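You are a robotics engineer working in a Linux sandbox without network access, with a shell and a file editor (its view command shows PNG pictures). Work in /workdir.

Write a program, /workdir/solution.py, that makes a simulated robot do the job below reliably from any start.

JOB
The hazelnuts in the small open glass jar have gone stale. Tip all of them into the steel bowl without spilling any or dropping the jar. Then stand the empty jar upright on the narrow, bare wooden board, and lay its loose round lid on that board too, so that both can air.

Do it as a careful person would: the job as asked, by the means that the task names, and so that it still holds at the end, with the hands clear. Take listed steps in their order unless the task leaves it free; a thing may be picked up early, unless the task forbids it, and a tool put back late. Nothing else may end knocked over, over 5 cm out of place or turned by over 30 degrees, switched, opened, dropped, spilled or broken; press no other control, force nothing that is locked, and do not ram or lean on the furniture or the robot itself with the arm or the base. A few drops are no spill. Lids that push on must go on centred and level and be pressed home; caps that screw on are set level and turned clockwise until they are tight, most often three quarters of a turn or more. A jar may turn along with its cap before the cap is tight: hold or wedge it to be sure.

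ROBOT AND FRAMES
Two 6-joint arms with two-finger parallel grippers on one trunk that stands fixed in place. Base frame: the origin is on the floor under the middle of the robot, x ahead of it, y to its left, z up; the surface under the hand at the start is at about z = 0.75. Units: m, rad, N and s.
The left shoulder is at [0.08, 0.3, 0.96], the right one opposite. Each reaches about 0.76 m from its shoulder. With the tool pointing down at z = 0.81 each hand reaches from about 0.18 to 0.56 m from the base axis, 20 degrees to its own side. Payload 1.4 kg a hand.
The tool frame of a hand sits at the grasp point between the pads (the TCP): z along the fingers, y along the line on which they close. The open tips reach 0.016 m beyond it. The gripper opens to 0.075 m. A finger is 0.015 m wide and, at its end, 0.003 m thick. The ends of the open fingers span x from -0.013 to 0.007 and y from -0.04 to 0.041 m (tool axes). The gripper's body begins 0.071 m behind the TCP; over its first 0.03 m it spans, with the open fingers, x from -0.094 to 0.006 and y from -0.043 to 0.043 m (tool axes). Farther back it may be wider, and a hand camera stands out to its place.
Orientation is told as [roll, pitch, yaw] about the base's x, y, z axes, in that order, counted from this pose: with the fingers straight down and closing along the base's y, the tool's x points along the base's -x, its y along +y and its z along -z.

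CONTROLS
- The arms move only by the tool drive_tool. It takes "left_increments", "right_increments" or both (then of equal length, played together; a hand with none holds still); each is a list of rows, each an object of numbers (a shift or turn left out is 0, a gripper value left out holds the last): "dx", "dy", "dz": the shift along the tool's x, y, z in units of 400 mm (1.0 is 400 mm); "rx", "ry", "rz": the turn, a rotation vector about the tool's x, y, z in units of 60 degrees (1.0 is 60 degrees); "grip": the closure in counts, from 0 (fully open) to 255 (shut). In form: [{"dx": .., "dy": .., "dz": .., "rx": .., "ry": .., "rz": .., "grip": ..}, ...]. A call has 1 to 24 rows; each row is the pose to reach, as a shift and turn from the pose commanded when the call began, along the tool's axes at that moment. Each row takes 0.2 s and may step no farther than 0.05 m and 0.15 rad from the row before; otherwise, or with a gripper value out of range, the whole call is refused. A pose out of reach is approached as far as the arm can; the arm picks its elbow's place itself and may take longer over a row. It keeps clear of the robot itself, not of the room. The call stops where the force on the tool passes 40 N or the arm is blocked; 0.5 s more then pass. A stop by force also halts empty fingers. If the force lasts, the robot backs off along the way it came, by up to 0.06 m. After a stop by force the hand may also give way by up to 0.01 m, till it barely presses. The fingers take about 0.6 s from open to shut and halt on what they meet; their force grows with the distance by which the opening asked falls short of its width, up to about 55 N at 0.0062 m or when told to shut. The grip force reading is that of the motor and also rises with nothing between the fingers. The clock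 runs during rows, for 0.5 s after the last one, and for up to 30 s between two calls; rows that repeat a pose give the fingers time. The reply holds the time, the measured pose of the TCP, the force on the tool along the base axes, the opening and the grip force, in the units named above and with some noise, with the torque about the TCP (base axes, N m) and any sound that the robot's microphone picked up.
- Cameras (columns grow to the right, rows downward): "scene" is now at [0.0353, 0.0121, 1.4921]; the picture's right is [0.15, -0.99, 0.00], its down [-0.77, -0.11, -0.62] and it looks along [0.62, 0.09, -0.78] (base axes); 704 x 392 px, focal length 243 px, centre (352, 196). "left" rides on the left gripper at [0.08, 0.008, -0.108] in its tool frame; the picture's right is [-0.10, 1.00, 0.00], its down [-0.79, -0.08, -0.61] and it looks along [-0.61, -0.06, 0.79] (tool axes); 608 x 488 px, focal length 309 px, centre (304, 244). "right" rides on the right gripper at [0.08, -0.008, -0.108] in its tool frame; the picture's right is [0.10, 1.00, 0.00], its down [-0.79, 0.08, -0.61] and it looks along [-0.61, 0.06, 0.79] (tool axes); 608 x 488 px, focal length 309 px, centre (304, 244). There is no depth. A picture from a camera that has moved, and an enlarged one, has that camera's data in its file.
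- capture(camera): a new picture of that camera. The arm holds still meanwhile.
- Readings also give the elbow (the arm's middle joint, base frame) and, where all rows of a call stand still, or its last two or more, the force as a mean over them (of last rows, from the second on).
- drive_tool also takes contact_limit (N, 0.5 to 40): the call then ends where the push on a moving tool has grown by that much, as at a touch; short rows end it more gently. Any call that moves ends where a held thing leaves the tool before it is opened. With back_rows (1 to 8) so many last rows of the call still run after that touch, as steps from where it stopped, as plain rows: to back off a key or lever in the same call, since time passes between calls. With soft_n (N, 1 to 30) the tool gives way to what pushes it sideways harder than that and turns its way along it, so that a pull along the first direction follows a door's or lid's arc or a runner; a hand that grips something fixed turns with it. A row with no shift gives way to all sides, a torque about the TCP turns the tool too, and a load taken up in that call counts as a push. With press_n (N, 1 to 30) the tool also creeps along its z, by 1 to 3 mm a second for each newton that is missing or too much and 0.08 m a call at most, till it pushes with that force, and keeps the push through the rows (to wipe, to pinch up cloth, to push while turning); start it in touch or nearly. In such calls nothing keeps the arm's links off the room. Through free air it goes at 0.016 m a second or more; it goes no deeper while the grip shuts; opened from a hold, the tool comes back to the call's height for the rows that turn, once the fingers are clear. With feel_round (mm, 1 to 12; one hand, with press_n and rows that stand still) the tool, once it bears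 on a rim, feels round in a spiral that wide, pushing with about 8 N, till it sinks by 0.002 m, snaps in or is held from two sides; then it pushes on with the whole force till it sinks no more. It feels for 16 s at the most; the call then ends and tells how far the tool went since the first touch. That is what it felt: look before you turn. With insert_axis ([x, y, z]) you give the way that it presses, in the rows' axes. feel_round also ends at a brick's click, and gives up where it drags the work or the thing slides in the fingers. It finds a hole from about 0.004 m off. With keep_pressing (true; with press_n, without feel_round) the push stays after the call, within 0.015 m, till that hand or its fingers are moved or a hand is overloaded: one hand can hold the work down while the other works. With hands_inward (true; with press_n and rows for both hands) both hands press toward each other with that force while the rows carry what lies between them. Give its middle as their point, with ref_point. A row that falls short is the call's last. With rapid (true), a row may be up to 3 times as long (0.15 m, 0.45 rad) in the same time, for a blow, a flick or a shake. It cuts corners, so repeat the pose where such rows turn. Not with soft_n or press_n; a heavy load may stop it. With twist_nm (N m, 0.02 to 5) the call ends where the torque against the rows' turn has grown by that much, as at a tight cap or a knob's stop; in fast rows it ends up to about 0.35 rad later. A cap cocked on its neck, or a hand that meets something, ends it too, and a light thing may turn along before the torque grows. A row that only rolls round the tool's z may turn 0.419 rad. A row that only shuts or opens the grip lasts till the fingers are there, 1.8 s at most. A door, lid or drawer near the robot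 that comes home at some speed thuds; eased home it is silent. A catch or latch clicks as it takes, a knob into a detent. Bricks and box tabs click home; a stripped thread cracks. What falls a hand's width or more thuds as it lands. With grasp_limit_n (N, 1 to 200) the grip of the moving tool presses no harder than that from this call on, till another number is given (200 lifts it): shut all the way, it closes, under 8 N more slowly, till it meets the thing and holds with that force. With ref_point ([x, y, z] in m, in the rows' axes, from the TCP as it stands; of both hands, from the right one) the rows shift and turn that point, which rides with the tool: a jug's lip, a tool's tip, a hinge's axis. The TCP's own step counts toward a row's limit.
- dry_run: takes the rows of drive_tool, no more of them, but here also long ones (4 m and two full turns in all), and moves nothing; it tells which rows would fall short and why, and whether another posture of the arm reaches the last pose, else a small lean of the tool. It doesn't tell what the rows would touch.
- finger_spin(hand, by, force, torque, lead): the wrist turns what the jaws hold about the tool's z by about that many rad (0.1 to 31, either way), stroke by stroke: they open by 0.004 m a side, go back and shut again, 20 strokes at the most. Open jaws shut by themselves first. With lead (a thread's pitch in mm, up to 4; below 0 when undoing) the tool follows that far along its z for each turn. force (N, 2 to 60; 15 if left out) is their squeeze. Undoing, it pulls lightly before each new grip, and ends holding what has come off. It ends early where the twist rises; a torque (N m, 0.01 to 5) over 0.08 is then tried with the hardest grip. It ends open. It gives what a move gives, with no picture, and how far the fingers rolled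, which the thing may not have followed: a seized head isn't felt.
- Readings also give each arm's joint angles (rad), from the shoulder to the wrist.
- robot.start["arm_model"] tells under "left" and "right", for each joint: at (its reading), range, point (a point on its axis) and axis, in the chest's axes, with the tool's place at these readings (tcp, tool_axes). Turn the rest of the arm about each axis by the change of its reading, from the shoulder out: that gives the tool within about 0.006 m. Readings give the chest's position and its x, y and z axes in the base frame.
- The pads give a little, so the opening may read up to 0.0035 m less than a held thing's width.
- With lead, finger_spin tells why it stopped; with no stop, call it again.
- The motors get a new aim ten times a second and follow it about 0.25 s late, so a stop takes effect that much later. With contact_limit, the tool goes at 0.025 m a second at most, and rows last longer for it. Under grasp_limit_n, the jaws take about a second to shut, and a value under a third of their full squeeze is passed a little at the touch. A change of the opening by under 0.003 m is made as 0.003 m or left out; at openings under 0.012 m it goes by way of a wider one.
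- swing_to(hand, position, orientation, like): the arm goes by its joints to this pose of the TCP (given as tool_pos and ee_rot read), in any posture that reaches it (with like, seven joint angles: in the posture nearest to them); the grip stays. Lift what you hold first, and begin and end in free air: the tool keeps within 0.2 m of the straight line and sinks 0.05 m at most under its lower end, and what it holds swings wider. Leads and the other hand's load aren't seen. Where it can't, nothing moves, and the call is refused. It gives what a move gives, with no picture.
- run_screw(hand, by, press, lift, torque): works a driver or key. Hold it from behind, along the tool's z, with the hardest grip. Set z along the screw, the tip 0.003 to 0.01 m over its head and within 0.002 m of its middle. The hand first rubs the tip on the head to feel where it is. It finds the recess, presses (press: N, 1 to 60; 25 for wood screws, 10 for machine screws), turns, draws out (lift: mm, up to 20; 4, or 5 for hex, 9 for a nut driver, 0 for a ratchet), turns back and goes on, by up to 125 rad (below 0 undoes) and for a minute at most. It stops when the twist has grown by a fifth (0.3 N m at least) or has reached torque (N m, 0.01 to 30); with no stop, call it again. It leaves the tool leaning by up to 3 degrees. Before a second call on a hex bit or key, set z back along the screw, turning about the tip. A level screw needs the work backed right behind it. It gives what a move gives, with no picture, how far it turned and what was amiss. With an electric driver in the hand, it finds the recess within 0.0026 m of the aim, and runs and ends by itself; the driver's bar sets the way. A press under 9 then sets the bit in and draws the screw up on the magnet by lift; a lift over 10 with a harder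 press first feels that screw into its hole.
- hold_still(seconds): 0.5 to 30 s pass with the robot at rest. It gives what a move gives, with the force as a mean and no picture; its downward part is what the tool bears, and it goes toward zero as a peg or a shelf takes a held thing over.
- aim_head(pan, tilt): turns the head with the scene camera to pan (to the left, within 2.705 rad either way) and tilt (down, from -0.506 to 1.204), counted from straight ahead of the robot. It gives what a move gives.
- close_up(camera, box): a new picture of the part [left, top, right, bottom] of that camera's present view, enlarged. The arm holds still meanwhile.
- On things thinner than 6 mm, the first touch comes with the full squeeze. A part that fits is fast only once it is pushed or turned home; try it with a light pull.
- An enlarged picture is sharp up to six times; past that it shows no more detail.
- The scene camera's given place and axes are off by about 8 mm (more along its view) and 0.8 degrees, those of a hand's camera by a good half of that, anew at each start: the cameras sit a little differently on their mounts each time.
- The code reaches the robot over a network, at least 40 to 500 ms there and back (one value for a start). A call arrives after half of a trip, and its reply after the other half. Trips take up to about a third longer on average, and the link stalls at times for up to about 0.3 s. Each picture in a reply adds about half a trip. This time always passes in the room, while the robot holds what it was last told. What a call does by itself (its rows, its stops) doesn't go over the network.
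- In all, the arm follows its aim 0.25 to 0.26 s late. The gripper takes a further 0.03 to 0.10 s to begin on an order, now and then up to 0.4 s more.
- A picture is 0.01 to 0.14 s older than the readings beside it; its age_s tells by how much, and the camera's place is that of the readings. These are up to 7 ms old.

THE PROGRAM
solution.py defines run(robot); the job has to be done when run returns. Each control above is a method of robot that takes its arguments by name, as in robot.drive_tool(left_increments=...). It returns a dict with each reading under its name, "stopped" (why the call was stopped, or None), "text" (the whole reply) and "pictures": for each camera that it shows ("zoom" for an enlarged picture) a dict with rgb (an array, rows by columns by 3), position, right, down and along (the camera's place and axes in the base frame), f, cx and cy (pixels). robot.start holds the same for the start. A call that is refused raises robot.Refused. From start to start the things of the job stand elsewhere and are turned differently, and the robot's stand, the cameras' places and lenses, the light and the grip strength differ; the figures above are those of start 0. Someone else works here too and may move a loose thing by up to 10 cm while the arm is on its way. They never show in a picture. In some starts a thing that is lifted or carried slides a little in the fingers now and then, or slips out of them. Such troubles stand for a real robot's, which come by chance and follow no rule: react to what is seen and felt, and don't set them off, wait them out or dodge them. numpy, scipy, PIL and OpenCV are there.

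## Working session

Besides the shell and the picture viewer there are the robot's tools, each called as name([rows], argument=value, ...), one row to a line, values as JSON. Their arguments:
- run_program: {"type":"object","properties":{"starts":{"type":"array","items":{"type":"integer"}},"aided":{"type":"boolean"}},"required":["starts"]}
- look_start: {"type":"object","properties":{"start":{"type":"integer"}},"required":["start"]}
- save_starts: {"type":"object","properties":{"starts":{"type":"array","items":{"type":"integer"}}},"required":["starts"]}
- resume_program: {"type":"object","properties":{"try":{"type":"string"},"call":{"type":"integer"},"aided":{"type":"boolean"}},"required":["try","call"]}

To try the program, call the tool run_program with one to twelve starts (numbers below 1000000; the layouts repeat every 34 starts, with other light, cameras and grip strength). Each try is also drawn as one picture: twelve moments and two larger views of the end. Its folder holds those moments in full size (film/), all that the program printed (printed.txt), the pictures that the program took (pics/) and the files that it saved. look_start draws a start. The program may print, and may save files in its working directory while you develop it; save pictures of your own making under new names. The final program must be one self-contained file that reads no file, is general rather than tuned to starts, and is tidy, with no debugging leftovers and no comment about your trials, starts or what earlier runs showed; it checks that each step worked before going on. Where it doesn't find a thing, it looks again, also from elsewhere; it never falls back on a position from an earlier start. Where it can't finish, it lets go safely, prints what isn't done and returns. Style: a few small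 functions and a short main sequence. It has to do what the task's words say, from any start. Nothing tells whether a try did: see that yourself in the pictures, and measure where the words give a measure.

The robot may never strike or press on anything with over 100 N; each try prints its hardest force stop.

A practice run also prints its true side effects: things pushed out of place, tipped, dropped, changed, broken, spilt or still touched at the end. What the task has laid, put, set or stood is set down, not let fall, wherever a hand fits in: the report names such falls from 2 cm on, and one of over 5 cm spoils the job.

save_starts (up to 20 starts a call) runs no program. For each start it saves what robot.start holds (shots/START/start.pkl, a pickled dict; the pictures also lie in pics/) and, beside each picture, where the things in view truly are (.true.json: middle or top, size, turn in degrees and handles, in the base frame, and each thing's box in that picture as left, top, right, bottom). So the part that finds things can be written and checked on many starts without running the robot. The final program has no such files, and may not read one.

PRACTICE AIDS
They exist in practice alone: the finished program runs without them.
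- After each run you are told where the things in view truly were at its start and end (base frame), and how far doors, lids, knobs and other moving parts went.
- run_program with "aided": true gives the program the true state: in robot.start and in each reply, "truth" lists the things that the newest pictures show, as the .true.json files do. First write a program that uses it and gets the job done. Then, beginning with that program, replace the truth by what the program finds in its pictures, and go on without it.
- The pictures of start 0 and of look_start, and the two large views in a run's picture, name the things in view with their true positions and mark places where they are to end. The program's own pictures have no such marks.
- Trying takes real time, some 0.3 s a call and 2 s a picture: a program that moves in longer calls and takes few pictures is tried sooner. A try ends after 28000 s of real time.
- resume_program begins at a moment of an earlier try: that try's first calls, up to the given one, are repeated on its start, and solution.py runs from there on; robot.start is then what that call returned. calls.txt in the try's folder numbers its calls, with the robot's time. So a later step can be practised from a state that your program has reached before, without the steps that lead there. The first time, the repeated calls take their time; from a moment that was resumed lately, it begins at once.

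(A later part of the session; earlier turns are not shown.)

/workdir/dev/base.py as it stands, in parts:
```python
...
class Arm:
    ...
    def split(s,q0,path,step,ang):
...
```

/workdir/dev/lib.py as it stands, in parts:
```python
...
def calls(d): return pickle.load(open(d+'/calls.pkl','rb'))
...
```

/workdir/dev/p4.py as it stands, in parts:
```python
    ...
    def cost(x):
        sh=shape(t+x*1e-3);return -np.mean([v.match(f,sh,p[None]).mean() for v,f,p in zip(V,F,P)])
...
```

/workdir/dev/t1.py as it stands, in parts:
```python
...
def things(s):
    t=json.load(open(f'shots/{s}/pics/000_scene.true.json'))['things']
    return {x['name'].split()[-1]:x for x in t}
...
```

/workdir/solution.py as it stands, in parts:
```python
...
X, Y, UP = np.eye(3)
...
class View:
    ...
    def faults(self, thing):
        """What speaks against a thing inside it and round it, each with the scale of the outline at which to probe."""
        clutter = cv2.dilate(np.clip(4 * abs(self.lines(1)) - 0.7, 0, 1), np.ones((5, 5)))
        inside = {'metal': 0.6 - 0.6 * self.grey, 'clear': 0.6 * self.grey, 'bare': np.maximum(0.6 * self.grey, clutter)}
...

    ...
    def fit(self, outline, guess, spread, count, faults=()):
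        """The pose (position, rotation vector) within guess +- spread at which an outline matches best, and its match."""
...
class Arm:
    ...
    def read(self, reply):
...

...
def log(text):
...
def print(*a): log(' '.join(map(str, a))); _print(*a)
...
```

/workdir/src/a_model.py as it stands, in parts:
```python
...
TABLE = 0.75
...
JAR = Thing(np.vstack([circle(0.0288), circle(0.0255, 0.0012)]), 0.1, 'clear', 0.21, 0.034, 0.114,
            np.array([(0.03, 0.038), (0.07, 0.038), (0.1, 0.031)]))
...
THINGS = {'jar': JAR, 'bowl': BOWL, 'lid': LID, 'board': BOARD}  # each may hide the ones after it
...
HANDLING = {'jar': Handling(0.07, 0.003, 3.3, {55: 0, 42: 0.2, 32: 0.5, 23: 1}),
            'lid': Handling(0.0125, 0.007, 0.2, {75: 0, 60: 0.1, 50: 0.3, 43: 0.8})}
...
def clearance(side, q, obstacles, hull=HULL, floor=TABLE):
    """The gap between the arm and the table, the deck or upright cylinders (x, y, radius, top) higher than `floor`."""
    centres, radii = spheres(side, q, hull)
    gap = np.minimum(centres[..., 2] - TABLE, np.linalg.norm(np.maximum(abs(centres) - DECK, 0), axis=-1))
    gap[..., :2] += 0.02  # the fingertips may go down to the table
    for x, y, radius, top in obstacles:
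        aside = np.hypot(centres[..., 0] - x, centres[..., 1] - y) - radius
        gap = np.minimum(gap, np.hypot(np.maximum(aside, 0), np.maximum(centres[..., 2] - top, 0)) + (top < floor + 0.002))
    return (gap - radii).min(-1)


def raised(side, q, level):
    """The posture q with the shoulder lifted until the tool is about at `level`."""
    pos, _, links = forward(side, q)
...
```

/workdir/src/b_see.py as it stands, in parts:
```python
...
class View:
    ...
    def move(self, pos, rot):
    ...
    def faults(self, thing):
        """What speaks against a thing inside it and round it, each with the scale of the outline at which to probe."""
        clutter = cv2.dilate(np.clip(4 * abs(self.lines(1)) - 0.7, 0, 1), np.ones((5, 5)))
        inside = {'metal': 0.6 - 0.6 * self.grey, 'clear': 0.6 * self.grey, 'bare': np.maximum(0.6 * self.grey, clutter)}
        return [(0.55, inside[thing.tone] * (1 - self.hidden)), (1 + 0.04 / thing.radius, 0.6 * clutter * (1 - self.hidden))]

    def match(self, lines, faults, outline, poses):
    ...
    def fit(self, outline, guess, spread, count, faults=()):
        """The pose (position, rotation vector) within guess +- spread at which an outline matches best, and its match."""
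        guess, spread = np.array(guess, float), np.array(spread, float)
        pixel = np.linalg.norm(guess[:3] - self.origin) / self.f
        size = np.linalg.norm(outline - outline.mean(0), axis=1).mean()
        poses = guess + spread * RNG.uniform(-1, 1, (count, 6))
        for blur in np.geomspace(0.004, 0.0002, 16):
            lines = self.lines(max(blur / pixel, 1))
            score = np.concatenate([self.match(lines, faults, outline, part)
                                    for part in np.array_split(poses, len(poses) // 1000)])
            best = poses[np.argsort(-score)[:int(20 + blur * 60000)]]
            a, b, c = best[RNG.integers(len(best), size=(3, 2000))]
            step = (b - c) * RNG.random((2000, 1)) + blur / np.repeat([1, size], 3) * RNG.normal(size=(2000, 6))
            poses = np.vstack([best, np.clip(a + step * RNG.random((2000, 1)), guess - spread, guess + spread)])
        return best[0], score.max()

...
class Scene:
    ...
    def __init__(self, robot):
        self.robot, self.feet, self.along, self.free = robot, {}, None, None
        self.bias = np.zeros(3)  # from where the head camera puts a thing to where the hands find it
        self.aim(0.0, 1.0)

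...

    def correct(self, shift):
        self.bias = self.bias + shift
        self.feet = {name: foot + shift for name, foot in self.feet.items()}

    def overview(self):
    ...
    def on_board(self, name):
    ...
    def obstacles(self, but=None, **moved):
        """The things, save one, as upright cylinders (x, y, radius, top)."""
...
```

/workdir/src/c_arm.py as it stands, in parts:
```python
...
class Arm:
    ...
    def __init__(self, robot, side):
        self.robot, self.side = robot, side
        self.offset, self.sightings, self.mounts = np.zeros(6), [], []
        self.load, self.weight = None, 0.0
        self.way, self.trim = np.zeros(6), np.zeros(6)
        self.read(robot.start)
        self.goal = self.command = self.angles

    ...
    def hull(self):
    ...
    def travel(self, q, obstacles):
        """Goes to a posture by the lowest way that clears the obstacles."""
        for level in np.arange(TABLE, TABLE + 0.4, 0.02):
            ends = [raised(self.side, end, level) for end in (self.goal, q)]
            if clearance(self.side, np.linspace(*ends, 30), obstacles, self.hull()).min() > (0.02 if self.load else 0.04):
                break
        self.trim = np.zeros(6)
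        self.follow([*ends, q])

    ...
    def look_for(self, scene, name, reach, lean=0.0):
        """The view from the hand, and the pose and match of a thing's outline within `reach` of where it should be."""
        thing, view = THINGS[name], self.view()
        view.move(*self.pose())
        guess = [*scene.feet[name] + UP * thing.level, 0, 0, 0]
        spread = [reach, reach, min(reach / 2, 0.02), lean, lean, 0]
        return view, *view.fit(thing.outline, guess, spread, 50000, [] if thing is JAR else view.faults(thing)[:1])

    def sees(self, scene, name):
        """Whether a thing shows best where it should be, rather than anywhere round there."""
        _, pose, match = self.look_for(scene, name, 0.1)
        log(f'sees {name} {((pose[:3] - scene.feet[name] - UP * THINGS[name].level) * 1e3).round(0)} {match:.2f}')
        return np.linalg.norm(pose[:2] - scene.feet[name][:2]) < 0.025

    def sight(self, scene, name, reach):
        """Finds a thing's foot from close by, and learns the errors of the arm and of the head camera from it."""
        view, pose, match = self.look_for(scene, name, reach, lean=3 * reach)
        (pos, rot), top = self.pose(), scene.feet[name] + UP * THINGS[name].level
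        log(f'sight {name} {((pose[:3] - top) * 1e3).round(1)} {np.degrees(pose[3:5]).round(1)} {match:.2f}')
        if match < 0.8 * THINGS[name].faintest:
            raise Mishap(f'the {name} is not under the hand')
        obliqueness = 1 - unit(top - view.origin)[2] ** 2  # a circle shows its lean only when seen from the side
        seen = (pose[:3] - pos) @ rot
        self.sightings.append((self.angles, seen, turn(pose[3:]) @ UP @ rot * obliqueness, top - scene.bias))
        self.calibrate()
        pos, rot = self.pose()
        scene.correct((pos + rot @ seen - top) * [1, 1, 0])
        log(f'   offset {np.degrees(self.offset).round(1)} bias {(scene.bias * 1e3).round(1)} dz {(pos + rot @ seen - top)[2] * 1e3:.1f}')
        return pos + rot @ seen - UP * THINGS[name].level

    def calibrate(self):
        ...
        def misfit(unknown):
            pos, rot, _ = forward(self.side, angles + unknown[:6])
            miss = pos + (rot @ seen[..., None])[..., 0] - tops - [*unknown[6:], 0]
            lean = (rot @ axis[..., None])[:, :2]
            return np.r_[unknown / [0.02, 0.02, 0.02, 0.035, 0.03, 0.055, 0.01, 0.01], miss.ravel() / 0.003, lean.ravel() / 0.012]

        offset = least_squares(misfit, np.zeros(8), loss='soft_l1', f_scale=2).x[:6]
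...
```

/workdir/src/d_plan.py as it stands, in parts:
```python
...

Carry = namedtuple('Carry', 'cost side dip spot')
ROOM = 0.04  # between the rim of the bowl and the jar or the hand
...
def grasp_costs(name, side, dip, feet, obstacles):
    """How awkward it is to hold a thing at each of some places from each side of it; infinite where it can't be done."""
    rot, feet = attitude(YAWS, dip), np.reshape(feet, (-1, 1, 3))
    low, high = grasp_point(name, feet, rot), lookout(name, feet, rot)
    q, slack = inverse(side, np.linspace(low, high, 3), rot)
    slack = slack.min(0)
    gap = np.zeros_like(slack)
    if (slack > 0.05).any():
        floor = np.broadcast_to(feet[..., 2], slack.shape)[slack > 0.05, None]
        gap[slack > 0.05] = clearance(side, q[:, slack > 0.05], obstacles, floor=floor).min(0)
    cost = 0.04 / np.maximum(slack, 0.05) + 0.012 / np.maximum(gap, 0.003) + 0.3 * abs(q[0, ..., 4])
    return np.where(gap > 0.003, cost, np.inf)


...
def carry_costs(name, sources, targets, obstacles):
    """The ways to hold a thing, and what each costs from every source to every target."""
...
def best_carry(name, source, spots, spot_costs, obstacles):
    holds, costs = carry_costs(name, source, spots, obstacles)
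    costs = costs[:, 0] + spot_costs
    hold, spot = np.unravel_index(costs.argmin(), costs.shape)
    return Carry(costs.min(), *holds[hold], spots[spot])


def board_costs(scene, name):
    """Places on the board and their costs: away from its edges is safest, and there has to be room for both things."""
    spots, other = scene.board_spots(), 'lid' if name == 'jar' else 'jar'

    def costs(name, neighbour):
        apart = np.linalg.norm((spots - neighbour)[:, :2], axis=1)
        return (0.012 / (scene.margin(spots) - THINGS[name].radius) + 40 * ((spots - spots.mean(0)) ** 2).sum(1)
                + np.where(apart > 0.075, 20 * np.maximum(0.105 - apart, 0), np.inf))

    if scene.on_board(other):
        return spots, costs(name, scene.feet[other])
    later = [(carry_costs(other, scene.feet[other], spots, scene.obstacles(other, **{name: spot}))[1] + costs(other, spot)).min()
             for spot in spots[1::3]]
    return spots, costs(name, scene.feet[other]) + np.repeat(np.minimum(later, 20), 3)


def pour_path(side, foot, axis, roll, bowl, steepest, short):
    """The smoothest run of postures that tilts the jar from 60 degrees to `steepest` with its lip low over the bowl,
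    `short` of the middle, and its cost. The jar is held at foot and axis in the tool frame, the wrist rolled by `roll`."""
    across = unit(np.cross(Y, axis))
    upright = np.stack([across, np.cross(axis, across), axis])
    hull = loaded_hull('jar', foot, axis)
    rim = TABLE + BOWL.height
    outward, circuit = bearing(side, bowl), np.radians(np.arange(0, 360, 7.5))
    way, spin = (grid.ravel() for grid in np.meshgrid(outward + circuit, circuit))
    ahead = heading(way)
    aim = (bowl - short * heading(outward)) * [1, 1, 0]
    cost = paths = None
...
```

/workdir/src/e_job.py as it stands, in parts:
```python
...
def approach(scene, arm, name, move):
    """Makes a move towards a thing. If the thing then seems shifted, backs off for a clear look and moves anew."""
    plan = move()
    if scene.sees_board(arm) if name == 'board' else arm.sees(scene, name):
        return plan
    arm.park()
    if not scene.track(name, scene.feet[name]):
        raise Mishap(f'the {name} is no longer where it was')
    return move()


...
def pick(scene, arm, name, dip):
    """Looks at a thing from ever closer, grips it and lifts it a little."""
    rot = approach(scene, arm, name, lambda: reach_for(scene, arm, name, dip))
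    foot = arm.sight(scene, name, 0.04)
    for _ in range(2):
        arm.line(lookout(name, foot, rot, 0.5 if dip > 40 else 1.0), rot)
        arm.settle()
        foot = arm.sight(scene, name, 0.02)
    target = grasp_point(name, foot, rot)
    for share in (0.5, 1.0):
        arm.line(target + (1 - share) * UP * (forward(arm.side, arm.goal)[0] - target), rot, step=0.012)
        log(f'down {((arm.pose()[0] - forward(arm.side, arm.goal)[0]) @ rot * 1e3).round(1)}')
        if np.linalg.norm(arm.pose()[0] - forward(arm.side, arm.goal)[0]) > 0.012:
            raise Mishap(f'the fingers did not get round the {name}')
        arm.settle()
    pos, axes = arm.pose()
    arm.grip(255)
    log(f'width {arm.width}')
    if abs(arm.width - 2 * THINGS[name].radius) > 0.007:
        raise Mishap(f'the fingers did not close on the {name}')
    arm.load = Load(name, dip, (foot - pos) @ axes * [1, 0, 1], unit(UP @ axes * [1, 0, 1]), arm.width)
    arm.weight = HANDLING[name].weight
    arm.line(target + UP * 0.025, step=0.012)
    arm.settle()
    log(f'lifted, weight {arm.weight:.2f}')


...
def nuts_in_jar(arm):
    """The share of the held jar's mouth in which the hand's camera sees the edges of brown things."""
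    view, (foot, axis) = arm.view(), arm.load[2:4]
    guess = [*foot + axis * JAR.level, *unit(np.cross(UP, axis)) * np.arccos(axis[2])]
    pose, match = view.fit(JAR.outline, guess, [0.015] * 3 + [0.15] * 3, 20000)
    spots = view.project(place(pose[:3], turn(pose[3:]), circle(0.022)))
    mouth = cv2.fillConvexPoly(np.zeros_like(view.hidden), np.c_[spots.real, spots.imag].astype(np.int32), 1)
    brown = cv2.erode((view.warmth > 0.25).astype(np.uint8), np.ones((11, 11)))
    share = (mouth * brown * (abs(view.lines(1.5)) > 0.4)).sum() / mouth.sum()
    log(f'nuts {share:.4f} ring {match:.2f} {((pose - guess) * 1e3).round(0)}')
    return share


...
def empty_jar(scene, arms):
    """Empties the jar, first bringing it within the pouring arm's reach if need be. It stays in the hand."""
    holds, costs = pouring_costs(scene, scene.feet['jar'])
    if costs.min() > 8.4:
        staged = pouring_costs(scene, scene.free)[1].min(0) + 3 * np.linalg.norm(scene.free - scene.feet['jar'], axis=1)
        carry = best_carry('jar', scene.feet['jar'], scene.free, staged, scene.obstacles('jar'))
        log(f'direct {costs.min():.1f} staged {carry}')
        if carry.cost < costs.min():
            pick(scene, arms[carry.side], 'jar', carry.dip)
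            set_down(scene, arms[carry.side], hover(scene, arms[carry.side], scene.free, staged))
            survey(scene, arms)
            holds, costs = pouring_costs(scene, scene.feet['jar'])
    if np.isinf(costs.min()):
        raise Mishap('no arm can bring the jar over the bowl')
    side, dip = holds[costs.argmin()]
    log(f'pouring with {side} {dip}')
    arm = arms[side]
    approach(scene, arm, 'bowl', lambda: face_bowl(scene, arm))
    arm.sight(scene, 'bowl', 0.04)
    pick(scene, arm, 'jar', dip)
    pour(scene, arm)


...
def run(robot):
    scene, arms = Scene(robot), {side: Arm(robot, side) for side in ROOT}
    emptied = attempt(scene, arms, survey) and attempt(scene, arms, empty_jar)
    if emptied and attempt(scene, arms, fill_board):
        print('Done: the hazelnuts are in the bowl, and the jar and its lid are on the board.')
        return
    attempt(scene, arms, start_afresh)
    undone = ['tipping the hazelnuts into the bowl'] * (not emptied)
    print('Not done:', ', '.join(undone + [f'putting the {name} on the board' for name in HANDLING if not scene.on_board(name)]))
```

```bash
cd /workdir && cp -r src src_bak_026 && cp solution.py dev/solution_dev_026.py && awk 'length > 120 && !/^ *log\(/ {print FILENAME": "FNR": "length}' src/*.py; python -m pyflakes --version; ls runs | tail -5; ls runs/*026* | head; grep -n "" runs/*026*20*/log.txt 2>/dev/null | head -80
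```

```text
src/a_model.py: 151: 123
src/b_see.py: 44: 121
src/b_see.py: 45: 125
src/b_see.py: 62: 122
src/c_arm.py: 107: 122
src/c_arm.py: 185: 130
src/d_plan.py: 18: 121
src/d_plan.py: 65: 129
src/d_plan.py: 72: 123
src/e_job.py: 250: 129
026_start26
026_start27
026_start29
026_start31
026_start32
runs/026_start12:
calls.pkl
calls.txt
film
film.png
log.txt
pics
printed.txt
solution.py

1:[10 12s] track jar [0.462 0.109 0.75 ] 0.26
2:[11 12s] track bowl [0.613 0.331 0.75 ] 0.49
3:[12 12s] track lid [ 0.417 -0.158  0.75 ] 0.54
4:[13 12s] track board [0.662 0.022 0.75 ] 0.42
5:[14 12s] pouring with left 154
6:[17 26s] sees bowl [  8.   3. -15.] 0.41
7:[19 29s] sight bowl [ 2.3  3.  -9.7] [0.2 2.9] 0.46
8:[19 29s]    offset [-0.1 -0.7 -0.2 -0.5  0.2 -0.2] bias [8.9 1.1 0. ] dz 0.0
9:[23 38s] sees jar [ 15. -11.  15.] 0.31
10:[25 40s] sight jar [ 14.9 -11.7  13.5] [3.5 1. ] 0.32
11:[25 40s]    offset [-0.2 -0.3  0.2 -2.2  2.3  1.4] bias [ 21.1 -15.2   0. ] dz 1.3
12:[29 44s] sight jar [ 0.9  1.9 -1.5] [-0.1 -0.8] 0.32
13:[29 44s]    offset [-0.4 -0.4  0.3 -2.3  2.2  1.4] bias [ 21.4 -14.7   0. ] dz -1.0
14:[33 48s] sight jar [-0.2 -0.2  0.8] [0.  3.2] 0.32
15:[33 48s]    offset [-0.4 -0.3  0.4 -2.5  2.1  0.9] bias [ 21.2 -15.    0. ] dz 0.6
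16:[34 50s] down [ 0.5 -0.9 -0.8]
17:[36 53s] down [ 0.5  2.  -0.2]
18:[38 55s] width 0.0673
19:[40 58s] lifted, weight 3.44
20:[57 73s] pour cost 4.9 knots 11 weight 3.68
21:[59 74s] sees bowl [ 5. -4. -0.] 0.22
22:[109 117s] nuts 0.0050 ring 0.31 [ -4.  -1.  -0.  29.  33. -30.]
23:[149 154s] hover [0.483 0.094 0.75 ] lean 0 cost 7.8 weight 3.36
24:[150 154s] track board [0.684 0.007 0.75 ] 0.28
25:[156 160s] touch [ 3.9 -1.5  0.8] lags [3.1 5.  3.6 3.9 4.6 8.8]
26:[165 175s] track jar [0.489 0.092 0.75 ] 0.25
27:[166 175s] track bowl [0.634 0.316 0.75 ] 0.47
28:[167 175s] track lid [ 0.438 -0.173  0.75 ] 0.55
29:[168 175s] track board [0.684 0.007 0.75 ] 0.41
30:[169 175s] margins [-0.086, -0.242]
31:[169 175s] carry jar 4.6 ('right', 32, array([ 0.70942039, -0.01236732,  0.762     ]))
32:[173 188s] sees jar [ 7. 56. 20.] 0.16
33:[177 198s] track jar [0.489 0.092 0.75 ] 0.25
34:[181 207s] sight jar [-2.9 40.  20. ] [ 6.4 -6.7] 0.18
35:[181 207s]    offset [-0.3 -0.8 -0.3  8.5  0.2  0. ] bias [-4.  -0.5  0. ] dz -2.5
36:[185 211s] sight jar [-15.  -14.2   9.7] [0.5 2.7] 0.40
37:[185 211s]    offset [-0.3  0.2  0.1  6.1 -0.7 -2.4] bias [-14.3 -11.5   0. ] dz 4.9
38:[189 216s] sight jar [ 1.5 -1.   4.5] [0.8 1.1] 0.43
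39:[189 216s]    offset [-0.2  0.7  0.2  5.3 -0.9 -3.3] bias [-12.1 -10.8   0. ] dz 2.4
40:[190 218s] down [0.3 1.7 0.4]
41:[192 221s] down [ 0.5 -1.9 -1.8]
42:[194 224s] width 0.0673
43:[200 229s] lifted, weight 2.85
44:[211 240s] hover [ 0.689 -0.018  0.762] lean 0 cost 3.2 weight 2.76
45:[212 240s] track board [0.65  0.012 0.75 ] 0.23
46:[217 245s] touch [2.6 1.4 2.2] lags [-2.4 -0.2 -0.2  1.1  6.2]
47:[226 260s] track jar [ 0.689 -0.015  0.75 ] 0.27
48:[227 260s] track bowl [0.601 0.32  0.75 ] 0.49
49:[228 260s] track lid [ 0.405 -0.169  0.75 ] 0.54
50:[229 260s] track board [0.651 0.011 0.75 ] 0.31
51:[230 260s] margins [0.044, -0.241]
52:[230 260s] carry lid 2.1 ('left', 50, array([0.59970929, 0.04893891, 0.762     ]))
53:[234 273s] sees lid [ 30. -12.   1.] 0.57
54:[238 284s] track lid [ 0.405 -0.169  0.75 ] 0.55
55:[242 294s] sight lid [ 29.2 -12.8   1.6] [-1.7  0.9] 0.57
56:[242 294s]    offset [-0.6 -0.4  0.6 -2.2  1.9  2.4] bias [ 16.8 -21.4   0. ] dz 0.3
57:[246 298s] sight lid [-0.3 -0.5 -0.2] [ 1.  -0.7] 0.56
58:[246 298s]    offset [-0.5 -0.4  0.5 -2.2  2.   2.1] bias [ 16.7 -21.4   0. ] dz -0.0
59:[250 302s] sight lid [-0.9  0.5 -0.2] [ 1.1 -0.1] 0.56
60:[250 302s]    offset [-0.4 -0.5  0.6 -2.2  2.   2. ] bias [ 16.2 -20.6   0. ] dz -0.0
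61:[251 304s] down [ 0.  -0.1 -0.7]
62:[253 306s] down [ 1.6 -1.7 -1. ]
63:[255 309s] width 0.0559
64:[257 311s] lifted, weight 0.00
65:[259 316s] hover [0.628 0.039 0.762] lean 0 cost 1.3 weight 0.31
66:[260 316s] track board [0.678 0.001 0.75 ] 0.22
67:[265 321s] touch [ 0.4  0.6 -0.9] lags [-1.5 -3.5 -2.5 -0.5  3.1]
68:[274 336s] track jar [ 0.719 -0.025  0.75 ] 0.27
69:[275 336s] track bowl [0.63  0.311 0.75 ] 0.48
70:[276 336s] track lid [0.633 0.041 0.75 ] 0.34
71:[277 336s] track board [0.679 0.002 0.75 ] 0.29
72:[278 336s] margins [0.045, 0.048]
73:[278 336s] Done: the hazelnuts are in the bowl, and the jar and its lid are on the board.
74:[278 336s] real 933s
python3.13: No module named pyflakes
```

```bash
cd /workdir && for d in runs/02[3-6]_*; do echo -n "$(basename $d): "; grep -E "sees (jar|lid|bowl)" $d/log.txt | sed -E 's/^\[[0-9]+ [0-9]+s\] sees //; s/ +/ /g' | tr '\n' ';'; echo; done
```

```text
023_start44: 
024_start44: 
025_start38: bowl [ 3. 18. 20.] 0.14;jar [ -0. -21. -17.] 0.23;bowl [ 1. 13. 2.] 0.17;lid [-4. -5. -6.] 0.56;
025_start43: bowl [ 11. 1. -20.] 0.12;jar [12. 4. -2.] 0.39;bowl [ 2. -0. -4.] 0.42;jar [0. 1. 8.] 0.34;bowl [5. 6. 3.] 0.21;jar [-22. 9. 14.] 0.38;lid [-7. 1. 2.] 0.59;
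025_start44: jar [-10. 15. 7.] 0.37;bowl [ 3. -3. 8.] 0.40;jar [-6. -1. -2.] 0.35;bowl [4. 0. 3.] 0.18;lid [-2. -2. -1.] 0.54;
025_start52: bowl [ 1. 6. 18.] 0.32;jar [5. 7. 1.] 0.38;bowl [ 8. -9. -7.] 0.15;jar [ 2. 3. -5.] 0.29;lid [-11. -2. -2.] 0.58;
026_start12: bowl [-2. 1. 9.] 0.43;jar [-2. -4. -0.] 0.36;bowl [4. 6. 6.] 0.20;jar [ 8. -6. -10.] 0.38;lid [-0. 0. 1.] 0.54;
026_start14: bowl [16. -7. 8.] 0.38;jar [-3. -4. 5.] 0.27;bowl [ 4. 7. -1.] 0.17;jar [7. 5. 5.] 0.40;jar [ 0. -1. -1.] 0.41;lid [-1. 3. -1.] 0.59;
026_start15: jar [-7. -6. -4.] 0.39;bowl [ -8. -2. -14.] 0.38;jar [9. 1. 0.] 0.37;bowl [ 14. -7. -16.] 0.16;jar [-8. 4. -2.] 0.40;lid [-3. 3. -4.] 0.56;
026_start17: bowl [ 0. -18. -18.] 0.37;jar [12. -2. 9.] 0.34;bowl [ 4. -1. 2.] 0.17;lid [-16. -4. -0.] 0.53;
026_start19: bowl [ 11. -11. -7.] 0.47;jar [ 7. -17. -12.] 0.30;bowl [1. 0. 3.] 0.15;jar [-3. -2. -4.] 0.36;lid [-4. -1. -1.] 0.59;
026_start20: bowl [ 8. 3. -15.] 0.41;jar [ 15. -11. 15.] 0.31;bowl [ 5. -4. -0.] 0.22;jar [ 7. 56. 20.] 0.16;lid [ 30. -12. 1.] 0.57;
026_start22: bowl [-13. 7. -7.] 0.41;jar [6. 2. 3.] 0.34;bowl [-0. -7. -1.] 0.21;jar [-6. 11. 3.] 0.35;lid [-2. 3. -1.] 0.58;
026_start26: bowl [13. -0. 10.] 0.42;jar [-11. 3. -0.] 0.34;bowl [ 3. -1. 3.] 0.22;jar [ 1. -2. 9.] 0.37;lid [-9. 3. -1.] 0.59;
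026_start27: bowl [6. 6. 8.] 0.44;jar [-2. -4. -0.] 0.35;bowl [3. 1. 4.] 0.25;jar [ 3. -12. -2.] 0.38;lid [ 1. 5. -3.] 0.61;
026_start29: bowl [-6. -8. -2.] 0.45;jar [ 5. -1. -2.] 0.36;bowl [ 15. -6. -12.] 0.16;jar [-8. 11. 13.] 0.38;lid [-7. 0. -2.] 0.59;
026_start31: bowl [ 5. 3. 17.] 0.37;jar [-11. -11. 8.] 0.29;bowl [ 1. -0. 1.] 0.21;jar [ 6. 2. -5.] 0.36;lid [-0. -3. -1.] 0.56;
026_start32: bowl [ 2. 12. -20.] 0.38;jar [ 2. -1. 8.] 0.30;bowl [ 7. 5. -0.] 0.22;jar [-13. -11. -18.] 0.32;lid [ 0. -5. 1.] 0.57;grep: runs/023_start44/log.txt: No such file or directory
grep: runs/024_start44/log.txt: No such file or directory
```

```bash
cd /workdir && cat dev/lib.py | head -60; cat dev/replay.py; cat dev/p24.py; cat dev/final.py
```

```text
import sys,pickle,glob,time
for f in('a_model','b_see','c_arm','d_plan'): exec(open(f'/workdir/src/{f}.py').read())
def log(t): pass
np.set_printoptions(precision=3,suppress=True,linewidth=190)
def dirs(args): return sorted(sum([glob.glob('/workdir/runs/'+a+('*' if 'start' not in a else '')) for a in args],[]),key=lambda d:(d.split('/')[-1][:3],int(d.split('start')[1])))
def calls(d): return pickle.load(open(d+'/calls.pkl','rb'))
def pic(c):
    p=dict(list(c['pics'].values())[0]); p['rgb']=cv2.imdecode(p['rgb'],1); return p
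def angles(r,side): return (np.delete(r[side+'_joint angles'],2)-ZERO)*MIRROR[side]
def tool_view(C,i):
    side=C[i]['kw']['camera']; r=C[i-1]['read']; v=View(pic(C[i]))
    axes=Rotation.from_euler('xyz',r[side+'_ee_rot']).as_matrix()@DOWN
    v.move(-axes.T@r[side+'_tool_pos'],axes.T); return v
def mount(C,side):
    m=[tool_view(C,i).fit(FINGERS,np.zeros(6),[.016]*3+[0]*3,8000)[0][:3] for i,c in enumerate(C) if c['name']=='capture' and c['kw']['camera']==side and not c['held']][:3]
    return np.median(m,0)
def sheet(ims,cols,out='view/a.png',w=None):
    H=max(i.shape[0] for i in ims); W=max(i.shape[1] for i in ims)
    ims=[np.pad(i,((0,H-i.shape[0]),(0,W-i.shape[1]),(0,0))) for i in ims]
    ims+=[ims[0]*0]*(-len(ims)%cols)
    a=np.vstack([np.hstack(ims[k:k+cols]) for k in range(0,len(ims),cols)])
    if w: a=cv2.resize(a,None,fx=w/a.shape[1],fy=w/a.shape[1],interpolation=cv2.INTER_AREA)
    cv2.imwrite('/workdir/'+out,a[...,::-1])
"""Replays a try offline with its own solution.py; notes commanded poses."""
import sys,pickle,glob,re,numpy as np,cv2
from scipy.spatial.transform import Rotation
np.set_printoptions(precision=3,suppress=True,linewidth=190)
def replay(d,upto=None):
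    C=pickle.load(open(d+'/calls.pkl','rb'))
    src=open(d+'/solution.py').read().split('# ---- development wrapper')[0]
    G={'log':lambda t:None,'print':lambda *a:None}; exec(src,G)
    arms={}; init=G['Arm'].__init__
    def ini(s,r,side): init(s,r,side); arms[side]=s
    G['Arm'].__init__=ini
    files=sorted(glob.glob(d+'/pics/*.png')); out=[]
    class Done(BaseException): pass
    class R:
        Refused=KeyError; n=0; k=0
        start=dict(C[0]['read'])
        def __getattr__(s,name):
            def call(**kw):
                if R.n>=len(C) or (upto and R.n>=upto) or C[R.n]['name']!=name: raise Done
                c=C[R.n]; R.n+=1; r=dict(c['read'])
                r['pictures']={k:dict(p,rgb=cv2.imdecode(p['rgb'],1)) for k,p in c['pics'].items()}
                if name=='drive_tool':
                    key=list(kw)[0]; side=key.split('_')[0]; row=kw[key][-1]; a=arms[side]
                    p,ax,_=G['forward'](side,a.command)
                    pos=p+ax@np.array([row['dx'],row['dy'],row['dz']])*.4
                    rot=ax@Rotation.from_rotvec(np.array([row['rx'],row['ry'],row['rz']])*np.pi/3).as_matrix()
                    q=(np.delete(r[side+'_joint angles'],2)-G['ZERO'])*G['MIRROR'][side]
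                    mp,mr,_=G['forward'](side,q)
                    out.append(dict(kw=kw,n=R.n,side=side,rows=len(kw[key]),dp=mp-pos,da=np.linalg.norm(Rotation.from_matrix(rot.T@mr).as_rotvec()),stopped=r['stopped'],weight=a.weight,trim=a.trim.copy(),
                                    goal=pos-G['forward'](side,a.goal-a.offset)[0],dq=q-G['inverse'](side,pos,rot)[0],text=r['text']))
                return r
            return call
    try: G['run'](R())
    except Done: pass
    return out,R.n,len(C)
if __name__=='__main__':
    for d in sys.argv[1:]:
        out,n,N=replay('runs/'+d); print(d,n,N); pickle.dump(out,open('runs/'+d+'/cmd.pkl','wb'))
        for o in out:
            if np.linalg.norm(o['dp'])>0.022 or o['stopped']: print('  ',o['n'],o['rows'],(o['dp']*1e3).round(0),'%.1f'%(np.linalg.norm(o['dp'])*1e3),'%.3f'%o['da'],o['dq'],'w%.1f'%o['weight'],'STOP' if o['stopped'] else '')
import sys; sys.path.insert(0,'/workdir/dev')
from lib import *
for d in dirs(sys.argv[1:]):
    C=calls(d); out=[]
    for i,c in enumerate(C):
        T=c['truth']
        if c['name'] in('swing_to','drive_tool') and c['held'] and 'jar' in T and T['jar'].get('tilt',0)>50:
            (side,(l,off)),=c['held'].items()
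            q=angles(c['read'],side)+off; pos,rot,_=forward(side,q)
            e=np.array(T['jar']['centre'])-(pos+rot@(l[2]+l[3]*JAR.height/2))
            b=np.array([c_['truth']['bowl']['centre'] for c_ in C[:i+1] if 'bowl' in c_['truth']][-1])
            cen,r=spheres(side,q,loaded_hull('jar',l[2],l[3])); cen=cen+e
            gap=(np.hypot(np.linalg.norm(cen[:,:2]-b[:2],axis=1)-.104,cen[:,2]-.851)-r).min()
            ax=rot@l[3]; lip=pos+e+rot@(l[2]+l[3]*JAR.height)+unit(-UP+ax*ax[2])*MOUTH
            out.append((T['jar']['tilt'],gap*1e3,(lip[2]-.851)*1e3,np.linalg.norm((lip-b)[:2])*1e3))
    out=np.array(out); k=out[:,0].argmax(); fw=out[:k+1]; m=(fw[:,0]>95)&(fw[:,0]<142)
    print(d[-11:],'rim gap fw %.0f@%.0f back %.0f@%.0f'%(fw[:,1].min(),fw[fw[:,1].argmin(),0],out[k:,1].min(),out[k:][out[k:,1].argmin(),0]),'| lip z',np.percentile(fw[m,2],[0,100]).round(0) if m.any() else '','lip r',np.percentile(fw[m,3],[0,100]).round(0) if m.any() else '','max tilt',out[k,0])
import sys; sys.path.insert(0,'/workdir/dev')
from lib import *
for d in dirs(sys.argv[1:]):
    C=calls(d); T={}
    for c in C: T.update(c['truth'])
    b=T['board']; u=heading(np.radians(np.array(b['yaw']))); v=np.cross(UP,u); out=[]
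    for n in('jar','lid'):
        o=np.array(T[n]['centre'])-b['centre']; r=THINGS[n].radius
        out.append(f"{n} along {(.12-abs(o@u)-r)*1e3:.0f} across {(.05-abs(o@v)-r)*1e3:.0f} tilt {T[n].get('tilt')}")
    print(d[-11:],out,'gap %.0f'%((np.linalg.norm((np.array(T['jar']['centre'])-T['lid']['centre'])[:2])-.063)*1e3))
```

```bash
cd /workdir && cat > dev/alt.py <<'EOF'
"""Replays a try and repeats each wide look_for with a wider spread."""
import sys,pickle,glob,numpy as np,cv2
np.set_printoptions(precision=3,suppress=True,linewidth=190)
def replay(d):
    C=pickle.load(open(d+'/calls.pkl','rb'))
    src=open(d+'/solution.py').read().split('# ---- development wrapper')[0]
    G={'log':lambda t:None,'print':lambda *a:None}; exec(src,G)
    old=G['Arm'].look_for; UP=G['UP']
    def look_for(s,scene,name,reach,lean=0.0):
        view,pose,match=old(s,scene,name,reach,lean)
        if reach>0.03:
            keep=G['RNG']; G['RNG']=np.random.default_rng(1)
            thing=G['THINGS'][name]; guess=[*scene.feet[name]+UP*thing.level,0,0,0]; r=max(reach,0.06)
            p2,m2=view.fit(thing.outline,guess,[r,r,0.035,lean*1.25,lean*1.25,0],50000,[] if name=='jar' else view.faults(thing)[:1])
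            G['RNG']=keep
            if np.linalg.norm(p2[:3]-pose[:3])>0.004: print(d[-11:],name,reach,((pose-guess)[:5]*1e3).round(0),'%.2f'%match,'->',((p2-guess)[:5]*1e3).round(0),'%.2f'%m2,flush=True)
        return view,pose,match
    G['Arm'].look_for=look_for
    class Done(BaseException): pass
    class R:
        Refused=KeyError; n=0
        start=dict(C[0]['read'])
        def __getattr__(s,name):
            def call(**kw):
                # skip to the next call of this name when the moves differ in number
                if name in('drive_tool','swing_to') and (R.n>=len(C) or C[R.n]['name']!=name): return dict(C[R.n-1]['read'],stopped=None) if R.n<len(C) else (_ for _ in ()).throw(Done)
                while R.n<len(C) and C[R.n]['name']!=name: R.n+=1
                if R.n>=len(C): raise Done
                c=C[R.n]; R.n+=1; r=dict(c['read'])
                r['pictures']={k:dict(p,rgb=cv2.imdecode(p['rgb'],1)) for k,p in c['pics'].items()}
                return r
            return call
    try: G['run'](R())
    except Done: pass
    print(d[-11:],'replayed',R.n,len(C),flush=True)
for d in sys.argv[1:]: replay(d)
EOF
(timeout 560 python dev/alt.py runs/026_start20 runs/026_start32 runs/025_start38 runs/026_start15 > /tmp/a1.txt 2>&1 &) ; timeout 560 python dev/alt.py runs/025_start43 runs/026_start17 runs/026_start29 runs/026_start31 > /tmp/a2.txt 2>&1; sleep 5; cat /tmp/a1.txt /tmp/a2.txt
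```

```text
026_start20 jar 0.1 [ 16. -22.  14.   0.   0.] 0.00 -> [  2.  90. -25.   0.   0.] 0.00
026_start20 replayed 278 278
026_start32 replayed 237 237
025_start38 bowl 0.1 [ 2. 19. 20.  0.  0.] 0.15 -> [-0. 16. 24.  0.  0.] 0.24
025_start38 replayed 235 235
025_start43 bowl 0.1 [ -2.   3. -20.   0.   0.] 0.18 -> [ 15.   1. -28.   0.   0.] 0.29
025_start43 replayed 248 345
026_start17 replayed 194 194
026_start29 replayed 276 276
026_start31 replayed 164 246
```

```bash
cd /workdir && python - <<'EOF'
import re
def sub(f, pairs):
    s = open('src/' + f).read()
    for a, b in pairs:
        assert s.count(a) == 1, (f, a, s.count(a))
        s = s.replace(a, b)
    open('src/' + f, 'w').write(s)

sub('a_model.py', [
("""        gap = np.minimum(gap, np.hypot(np.maximum(aside, 0), np.maximum(centres[..., 2] - top, 0)) + (top < floor + 0.002))
""", """        distance = np.hypot(np.maximum(aside, 0), np.maximum(centres[..., 2] - top, 0))
        gap = np.minimum(gap, np.where(top < floor + 0.002, np.inf, distance))
"""),
])
sub('b_see.py', [
("""        inside = {'metal': 0.6 - 0.6 * self.grey, 'clear': 0.6 * self.grey, 'bare': np.maximum(0.6 * self.grey, clutter)}
        return [(0.55, inside[thing.tone] * (1 - self.hidden)), (1 + 0.04 / thing.radius, 0.6 * clutter * (1 - self.hidden))]
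""", """        grey, shown = 0.6 * self.grey, 1 - self.hidden
        inside = {'metal': 0.6 - grey, 'clear': grey, 'bare': np.maximum(grey, clutter)}[thing.tone]
        return [(0.55, inside * shown), (1 + 0.04 / thing.radius, 0.6 * clutter * shown)]
"""),
('"""The pose (position, rotation vector) within guess +- spread at which an outline matches best, and its match."""',
 '"""The pose (position, rotation vector) within guess +- spread where an outline fits best, and its match."""'),
("""        self.robot, self.feet, self.along, self.free = robot, {}, None, None
        self.bias = np.zeros(3)  # from where the head camera puts a thing to where the hands find it
""", """        self.robot, self.feet, self.along, self.free = robot, {}, None, np.zeros((0, 3))
        self.bias = np.zeros(3)  # from where the head camera puts a thing to where the working hand finds it
"""),
("""    def correct(self, shift):
        self.bias = self.bias + shift
        self.feet = {name: foot + shift for name, foot in self.feet.items()}
""", """    def correct(self, bias):
        shift, self.bias = bias - self.bias, bias
        self.feet, self.free = {name: foot + shift for name, foot in self.feet.items()}, self.free + shift
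"""),
])
sub('c_arm.py', [
("""        self.offset, self.sightings, self.mounts = np.zeros(6), [], []
""", """        self.offset, self.bias, self.sightings, self.mounts = np.zeros(6), np.zeros(3), [], []
"""),
("""        for level in np.arange(TABLE, TABLE + 0.4, 0.02):
            ends = [raised(self.side, end, level) for end in (self.goal, q)]
            if clearance(self.side, np.linspace(*ends, 30), obstacles, self.hull()).min() > (0.02 if self.load else 0.04):
""", """        room = 0.02 if self.load else 0.04
        for level in np.arange(TABLE, TABLE + 0.4, 0.02):
            ends = [raised(self.side, end, level) for end in (self.goal, q)]
            if clearance(self.side, np.linspace(*ends, 30), obstacles, self.hull()).min() > room:
"""),
("spread = [reach, reach, min(reach / 2, 0.02), lean, lean, 0]", "spread = [reach, reach, min(0.6 * reach, 0.035), lean, lean, 0]"),
("""        _, pose, match = self.look_for(scene, name, 0.1)
        log(f'sees {name} {((pose[:3] - scene.feet[name] - UP * THINGS[name].level) * 1e3).round(0)} {match:.2f}')
""", """        _, pose, _ = self.look_for(scene, name, 0.1)
        log(f'sees {name} {((pose[:3] - scene.feet[name] - UP * THINGS[name].level) * 1e3).round(0)} {_:.2f}')
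"""),
("""        scene.correct((pos + rot @ seen - top) * [1, 1, 0])
""", """        self.bias = scene.bias + (pos + rot @ seen - top) * [1, 1, 0]
        scene.correct(self.bias)
"""),
("""            return np.r_[unknown / [0.02, 0.02, 0.02, 0.035, 0.03, 0.055, 0.01, 0.01], miss.ravel() / 0.003, lean.ravel() / 0.012]
""", """            usual = [0.02, 0.02, 0.02, 0.035, 0.03, 0.055, 0.01, 0.01]
            return np.r_[unknown / usual, miss.ravel() / 0.003, lean.ravel() / 0.012]
"""),
])
sub('d_plan.py', [
("Carry = namedtuple('Carry', 'cost side dip spot')", "Carry = namedtuple('Carry', 'cost side dip')"),
('"""How awkward it is to hold a thing at each of some places from each side of it; infinite where it can\'t be done."""',
 '"""How awkward it is to hold a thing at each of some places from each side of it; infinite where impossible."""'),
("""    costs = costs[:, 0] + spot_costs
    hold, spot = np.unravel_index(costs.argmin(), costs.shape)
    return Carry(costs.min(), *holds[hold], spots[spot])
""", """    costs = (costs[:, 0] + spot_costs).min(1, initial=np.inf)
    return Carry(costs.min(), *holds[costs.argmin()])
"""),
('"""Places on the board and their costs: away from its edges is safest, and there has to be room for both things."""',
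 '"""Places on the board and their costs: away from its edges is safest, and both things need room."""'),
("""    if scene.on_board(other):
        return spots, costs(name, scene.feet[other])
    later = [(carry_costs(other, scene.feet[other], spots, scene.obstacles(other, **{name: spot}))[1] + costs(other, spot)).min()
             for spot in spots[1::3]]
    return spots, costs(name, scene.feet[other]) + np.repeat(np.minimum(later, 20), 3)
""", """    def later(spot):
        carrying = carry_costs(other, scene.feet[other], spots, scene.obstacles(other, **{name: spot}))[1]
        return min((carrying + costs(other, spot)).min(), 20)

    if scene.on_board(other):
        return spots, costs(name, scene.feet[other])
    return spots, costs(name, scene.feet[other]) + np.repeat([later(spot) for spot in spots[1::3]], 3)
"""),
('''    """The smoothest run of postures that tilts the jar from 60 degrees to `steepest` with its lip low over the bowl,
    `short` of the middle, and its cost. The jar is held at foot and axis in the tool frame, the wrist rolled by `roll`."""
''', '''    """The cost and postures of the smoothest way to tilt the jar from 60 degrees to `steepest`.

    Its lip stays low over the bowl, `short` of the middle. It is held at `foot` and `axis` in the tool frame,
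    and the wrist keeps to the side of `roll`.
    """
'''),
])
sub('e_job.py', [
("""    plan = move()
""", """    scene.correct(arm.bias)
    plan = move()
"""),
("foot = arm.sight(scene, name, 0.04)", "foot = arm.sight(scene, name, 0.05)"),
("arm.sight(scene, 'bowl', 0.04)", "arm.sight(scene, 'bowl', 0.05)"),
("    pose, match = view.fit(JAR.outline, guess, [0.015] * 3 + [0.15] * 3, 20000)", "    pose, _ = view.fit(JAR.outline, guess, [0.015] * 3 + [0.15] * 3, 20000)"),
("ring {match:.2f}", "ring {_:.2f}"),
("""    undone = ['tipping the hazelnuts into the bowl'] * (not emptied)
    print('Not done:', ', '.join(undone + [f'putting the {name} on the board' for name in HANDLING if not scene.on_board(name)]))
""", """    undone = [] if emptied else ['tipping the hazelnuts into the bowl']
    undone += [f'putting the {name} on the board' for name in HANDLING if not scene.on_board(name)]
    print(f"Not done: {', '.join(undone) or 'the final check'}.")
"""),
])
EOF
awk 'length > 120 && !/^ *log\(/ {print FILENAME": "FNR": "length}' src/*.py
cat > dev/final_build.sh <<'EOF'
#!/bin/bash
cd /workdir; cat src/[a-e]_*.py | grep -v '^ *log(' > solution.py; python -m py_compile solution.py && wc -l solution.py; grep -n 'log(' solution.py
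EOF
chmod +x dev/final_build.sh; cat dev/t2.py; tail -c 300 src/a_model.py | cat -A | tail -4
```

```text
import pickle,time,json
for f in('a_model','b_see','c_arm','d_plan'): exec(open(f'src/{f}.py').read())
np.set_printoptions(precision=2,suppress=True,linewidth=170)
def scene_of(s):
    T={}
    import glob
    for f in glob.glob(f'shots/{s}/pics/*.true.json'):
        for t in json.load(open(f))['things']: T[t['name'].split()[-1]]=t
    if len(T)<4:
        for f in glob.glob(f'runs/*_start{s}/log.pkl'):
            for e in pickle.load(open(f,'rb')):
                for t in e.get('truth') or []: T.setdefault(t['name'].split()[-1],t)
    sc=Scene.__new__(Scene);sc.feet={k:np.r_[t['centre'][:2],TABLE] for k,t in T.items()};sc.along=heading(np.radians(T['board']['yaw'])) if 'board' in T else None
    return sc
if __name__=='__main__':
  for s in range(34):
    sc=scene_of(s);t0=time.time()
    if len(sc.feet)<4: print(s,'missing',set(THINGS)-set(sc.feet));continue
    h,c=pouring_costs(sc,sc.feet['jar']);out=str(c[:,0]);spots,bc=board_costs(sc,'jar')
    cj=best_carry('jar',sc.feet['jar'],spots,bc,sc.obstacles('jar'));sc.feet['jar']=cj.spot
    cl=best_carry('lid',sc.feet['lid'],*board_costs(sc,'lid'),sc.obstacles('lid'))
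    print(s,out,f"jar {cj.cost:.1f} {cj.side[0]}{cj.dip} {(cj.spot-sc.feet['board'])@sc.along:.3f} lid {cl.cost:.1f} {cl.side[0]}{cl.dip} {(cl.spot-sc.feet['board'])@sc.along:.3f} {time.time()-t0:.1f}s")
    angle = max(level - pos[2], 0) / np.linalg.norm(links[0] - ROOT[side])$
    return np.clip(q + angle * np.array([0, -1, 0, 1, 0, 0]), LOW + 0.05, HIGH - 0.05)$
$
$
```

```bash
cd /workdir && dev/final_build.sh; python - <<'EOF'
import ast, builtins, symtable, re
src=open('solution.py').read()
G={}; exec(src,G)
tree=ast.parse(src)
# undefined globals, unused locals, unused top-level names
def walk(t):
    for s in t.get_symbols():
        if s.is_global() and s.is_referenced() and s.get_name() not in G and not hasattr(builtins,s.get_name()): print('undefined',t.get_name(),s.get_name())
        if t.get_type()=='function' and s.is_local() and not s.is_referenced() and not s.get_name().startswith(('_','.')):
            if not any(s.get_name() in [x.get_name() for x in c.get_symbols()] for c in t.get_children()): print('unused',t.get_name(),s.get_name())
    for c in t.get_children(): walk(c)
walk(symtable.symtable(src,'s','exec'))
for n in set(re.findall(r'def (\w+)',src))|set(k for k in G if not k.startswith('__')):
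    if len(re.findall(r'\b'+n+r'\b',src))<2: print('lonely',n)
import numpy as np, json, glob
T={}
for f in glob.glob('shots/3/pics/*.true.json'):
    for t in json.load(open(f))['things']: T[t['name'].split()[-1]]=t
sc=G['Scene'].__new__(G['Scene']); sc.feet={k:np.r_[t['centre'][:2],.75] for k,t in T.items()}; sc.along=G['heading'](np.radians(T['board']['yaw'])); sc.free=np.zeros((0,3))
staged=G['pouring_costs'](sc,sc.free)[1].min(0); print(staged)
print(G['best_carry']('jar',sc.feet['jar'],sc.free,staged,sc.obstacles('jar')))
d=G['destinations'](sc,'jar'); print(d[0].shape, G['best_carry']('jar',sc.feet['jar'],*d,sc.obstacles('jar')))
sc.feet['lid'][2]=.762
d=G['destinations'](sc,'lid'); print(d[0].shape, G['best_carry']('lid',sc.feet['lid'],*d,sc.obstacles('lid')))
EOF
```

```text
912 solution.py
175:        slopes = [np.gradient(c, axis=1) + 1j * np.gradient(c, axis=0) for c in (np.log(rgb.sum(2)), 1.5 * self.warmth)]
undefined top x
undefined top y
undefined top z
undefined top r
undefined top s
unused sample self
unused fit faults
unused fit lines
unused search view
unused obstacles but
unused board_spots self
unused loaded_hull foot
unused loaded_hull axis
unused travel level
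unused leaving_costs name
unused leaving_costs side
unused leaving_costs dip
unused leaving_costs feet
unused leaving_costs obstacles
unused board_costs later
lonely run
[]
Carry(cost=np.float64(inf), side='left', dip=55)
(34, 3) Carry(cost=np.float64(3.9252732642674792), side='right', dip=55)
(33, 3) Carry(cost=np.float64(3.908237476712871), side='right', dip=50)
```

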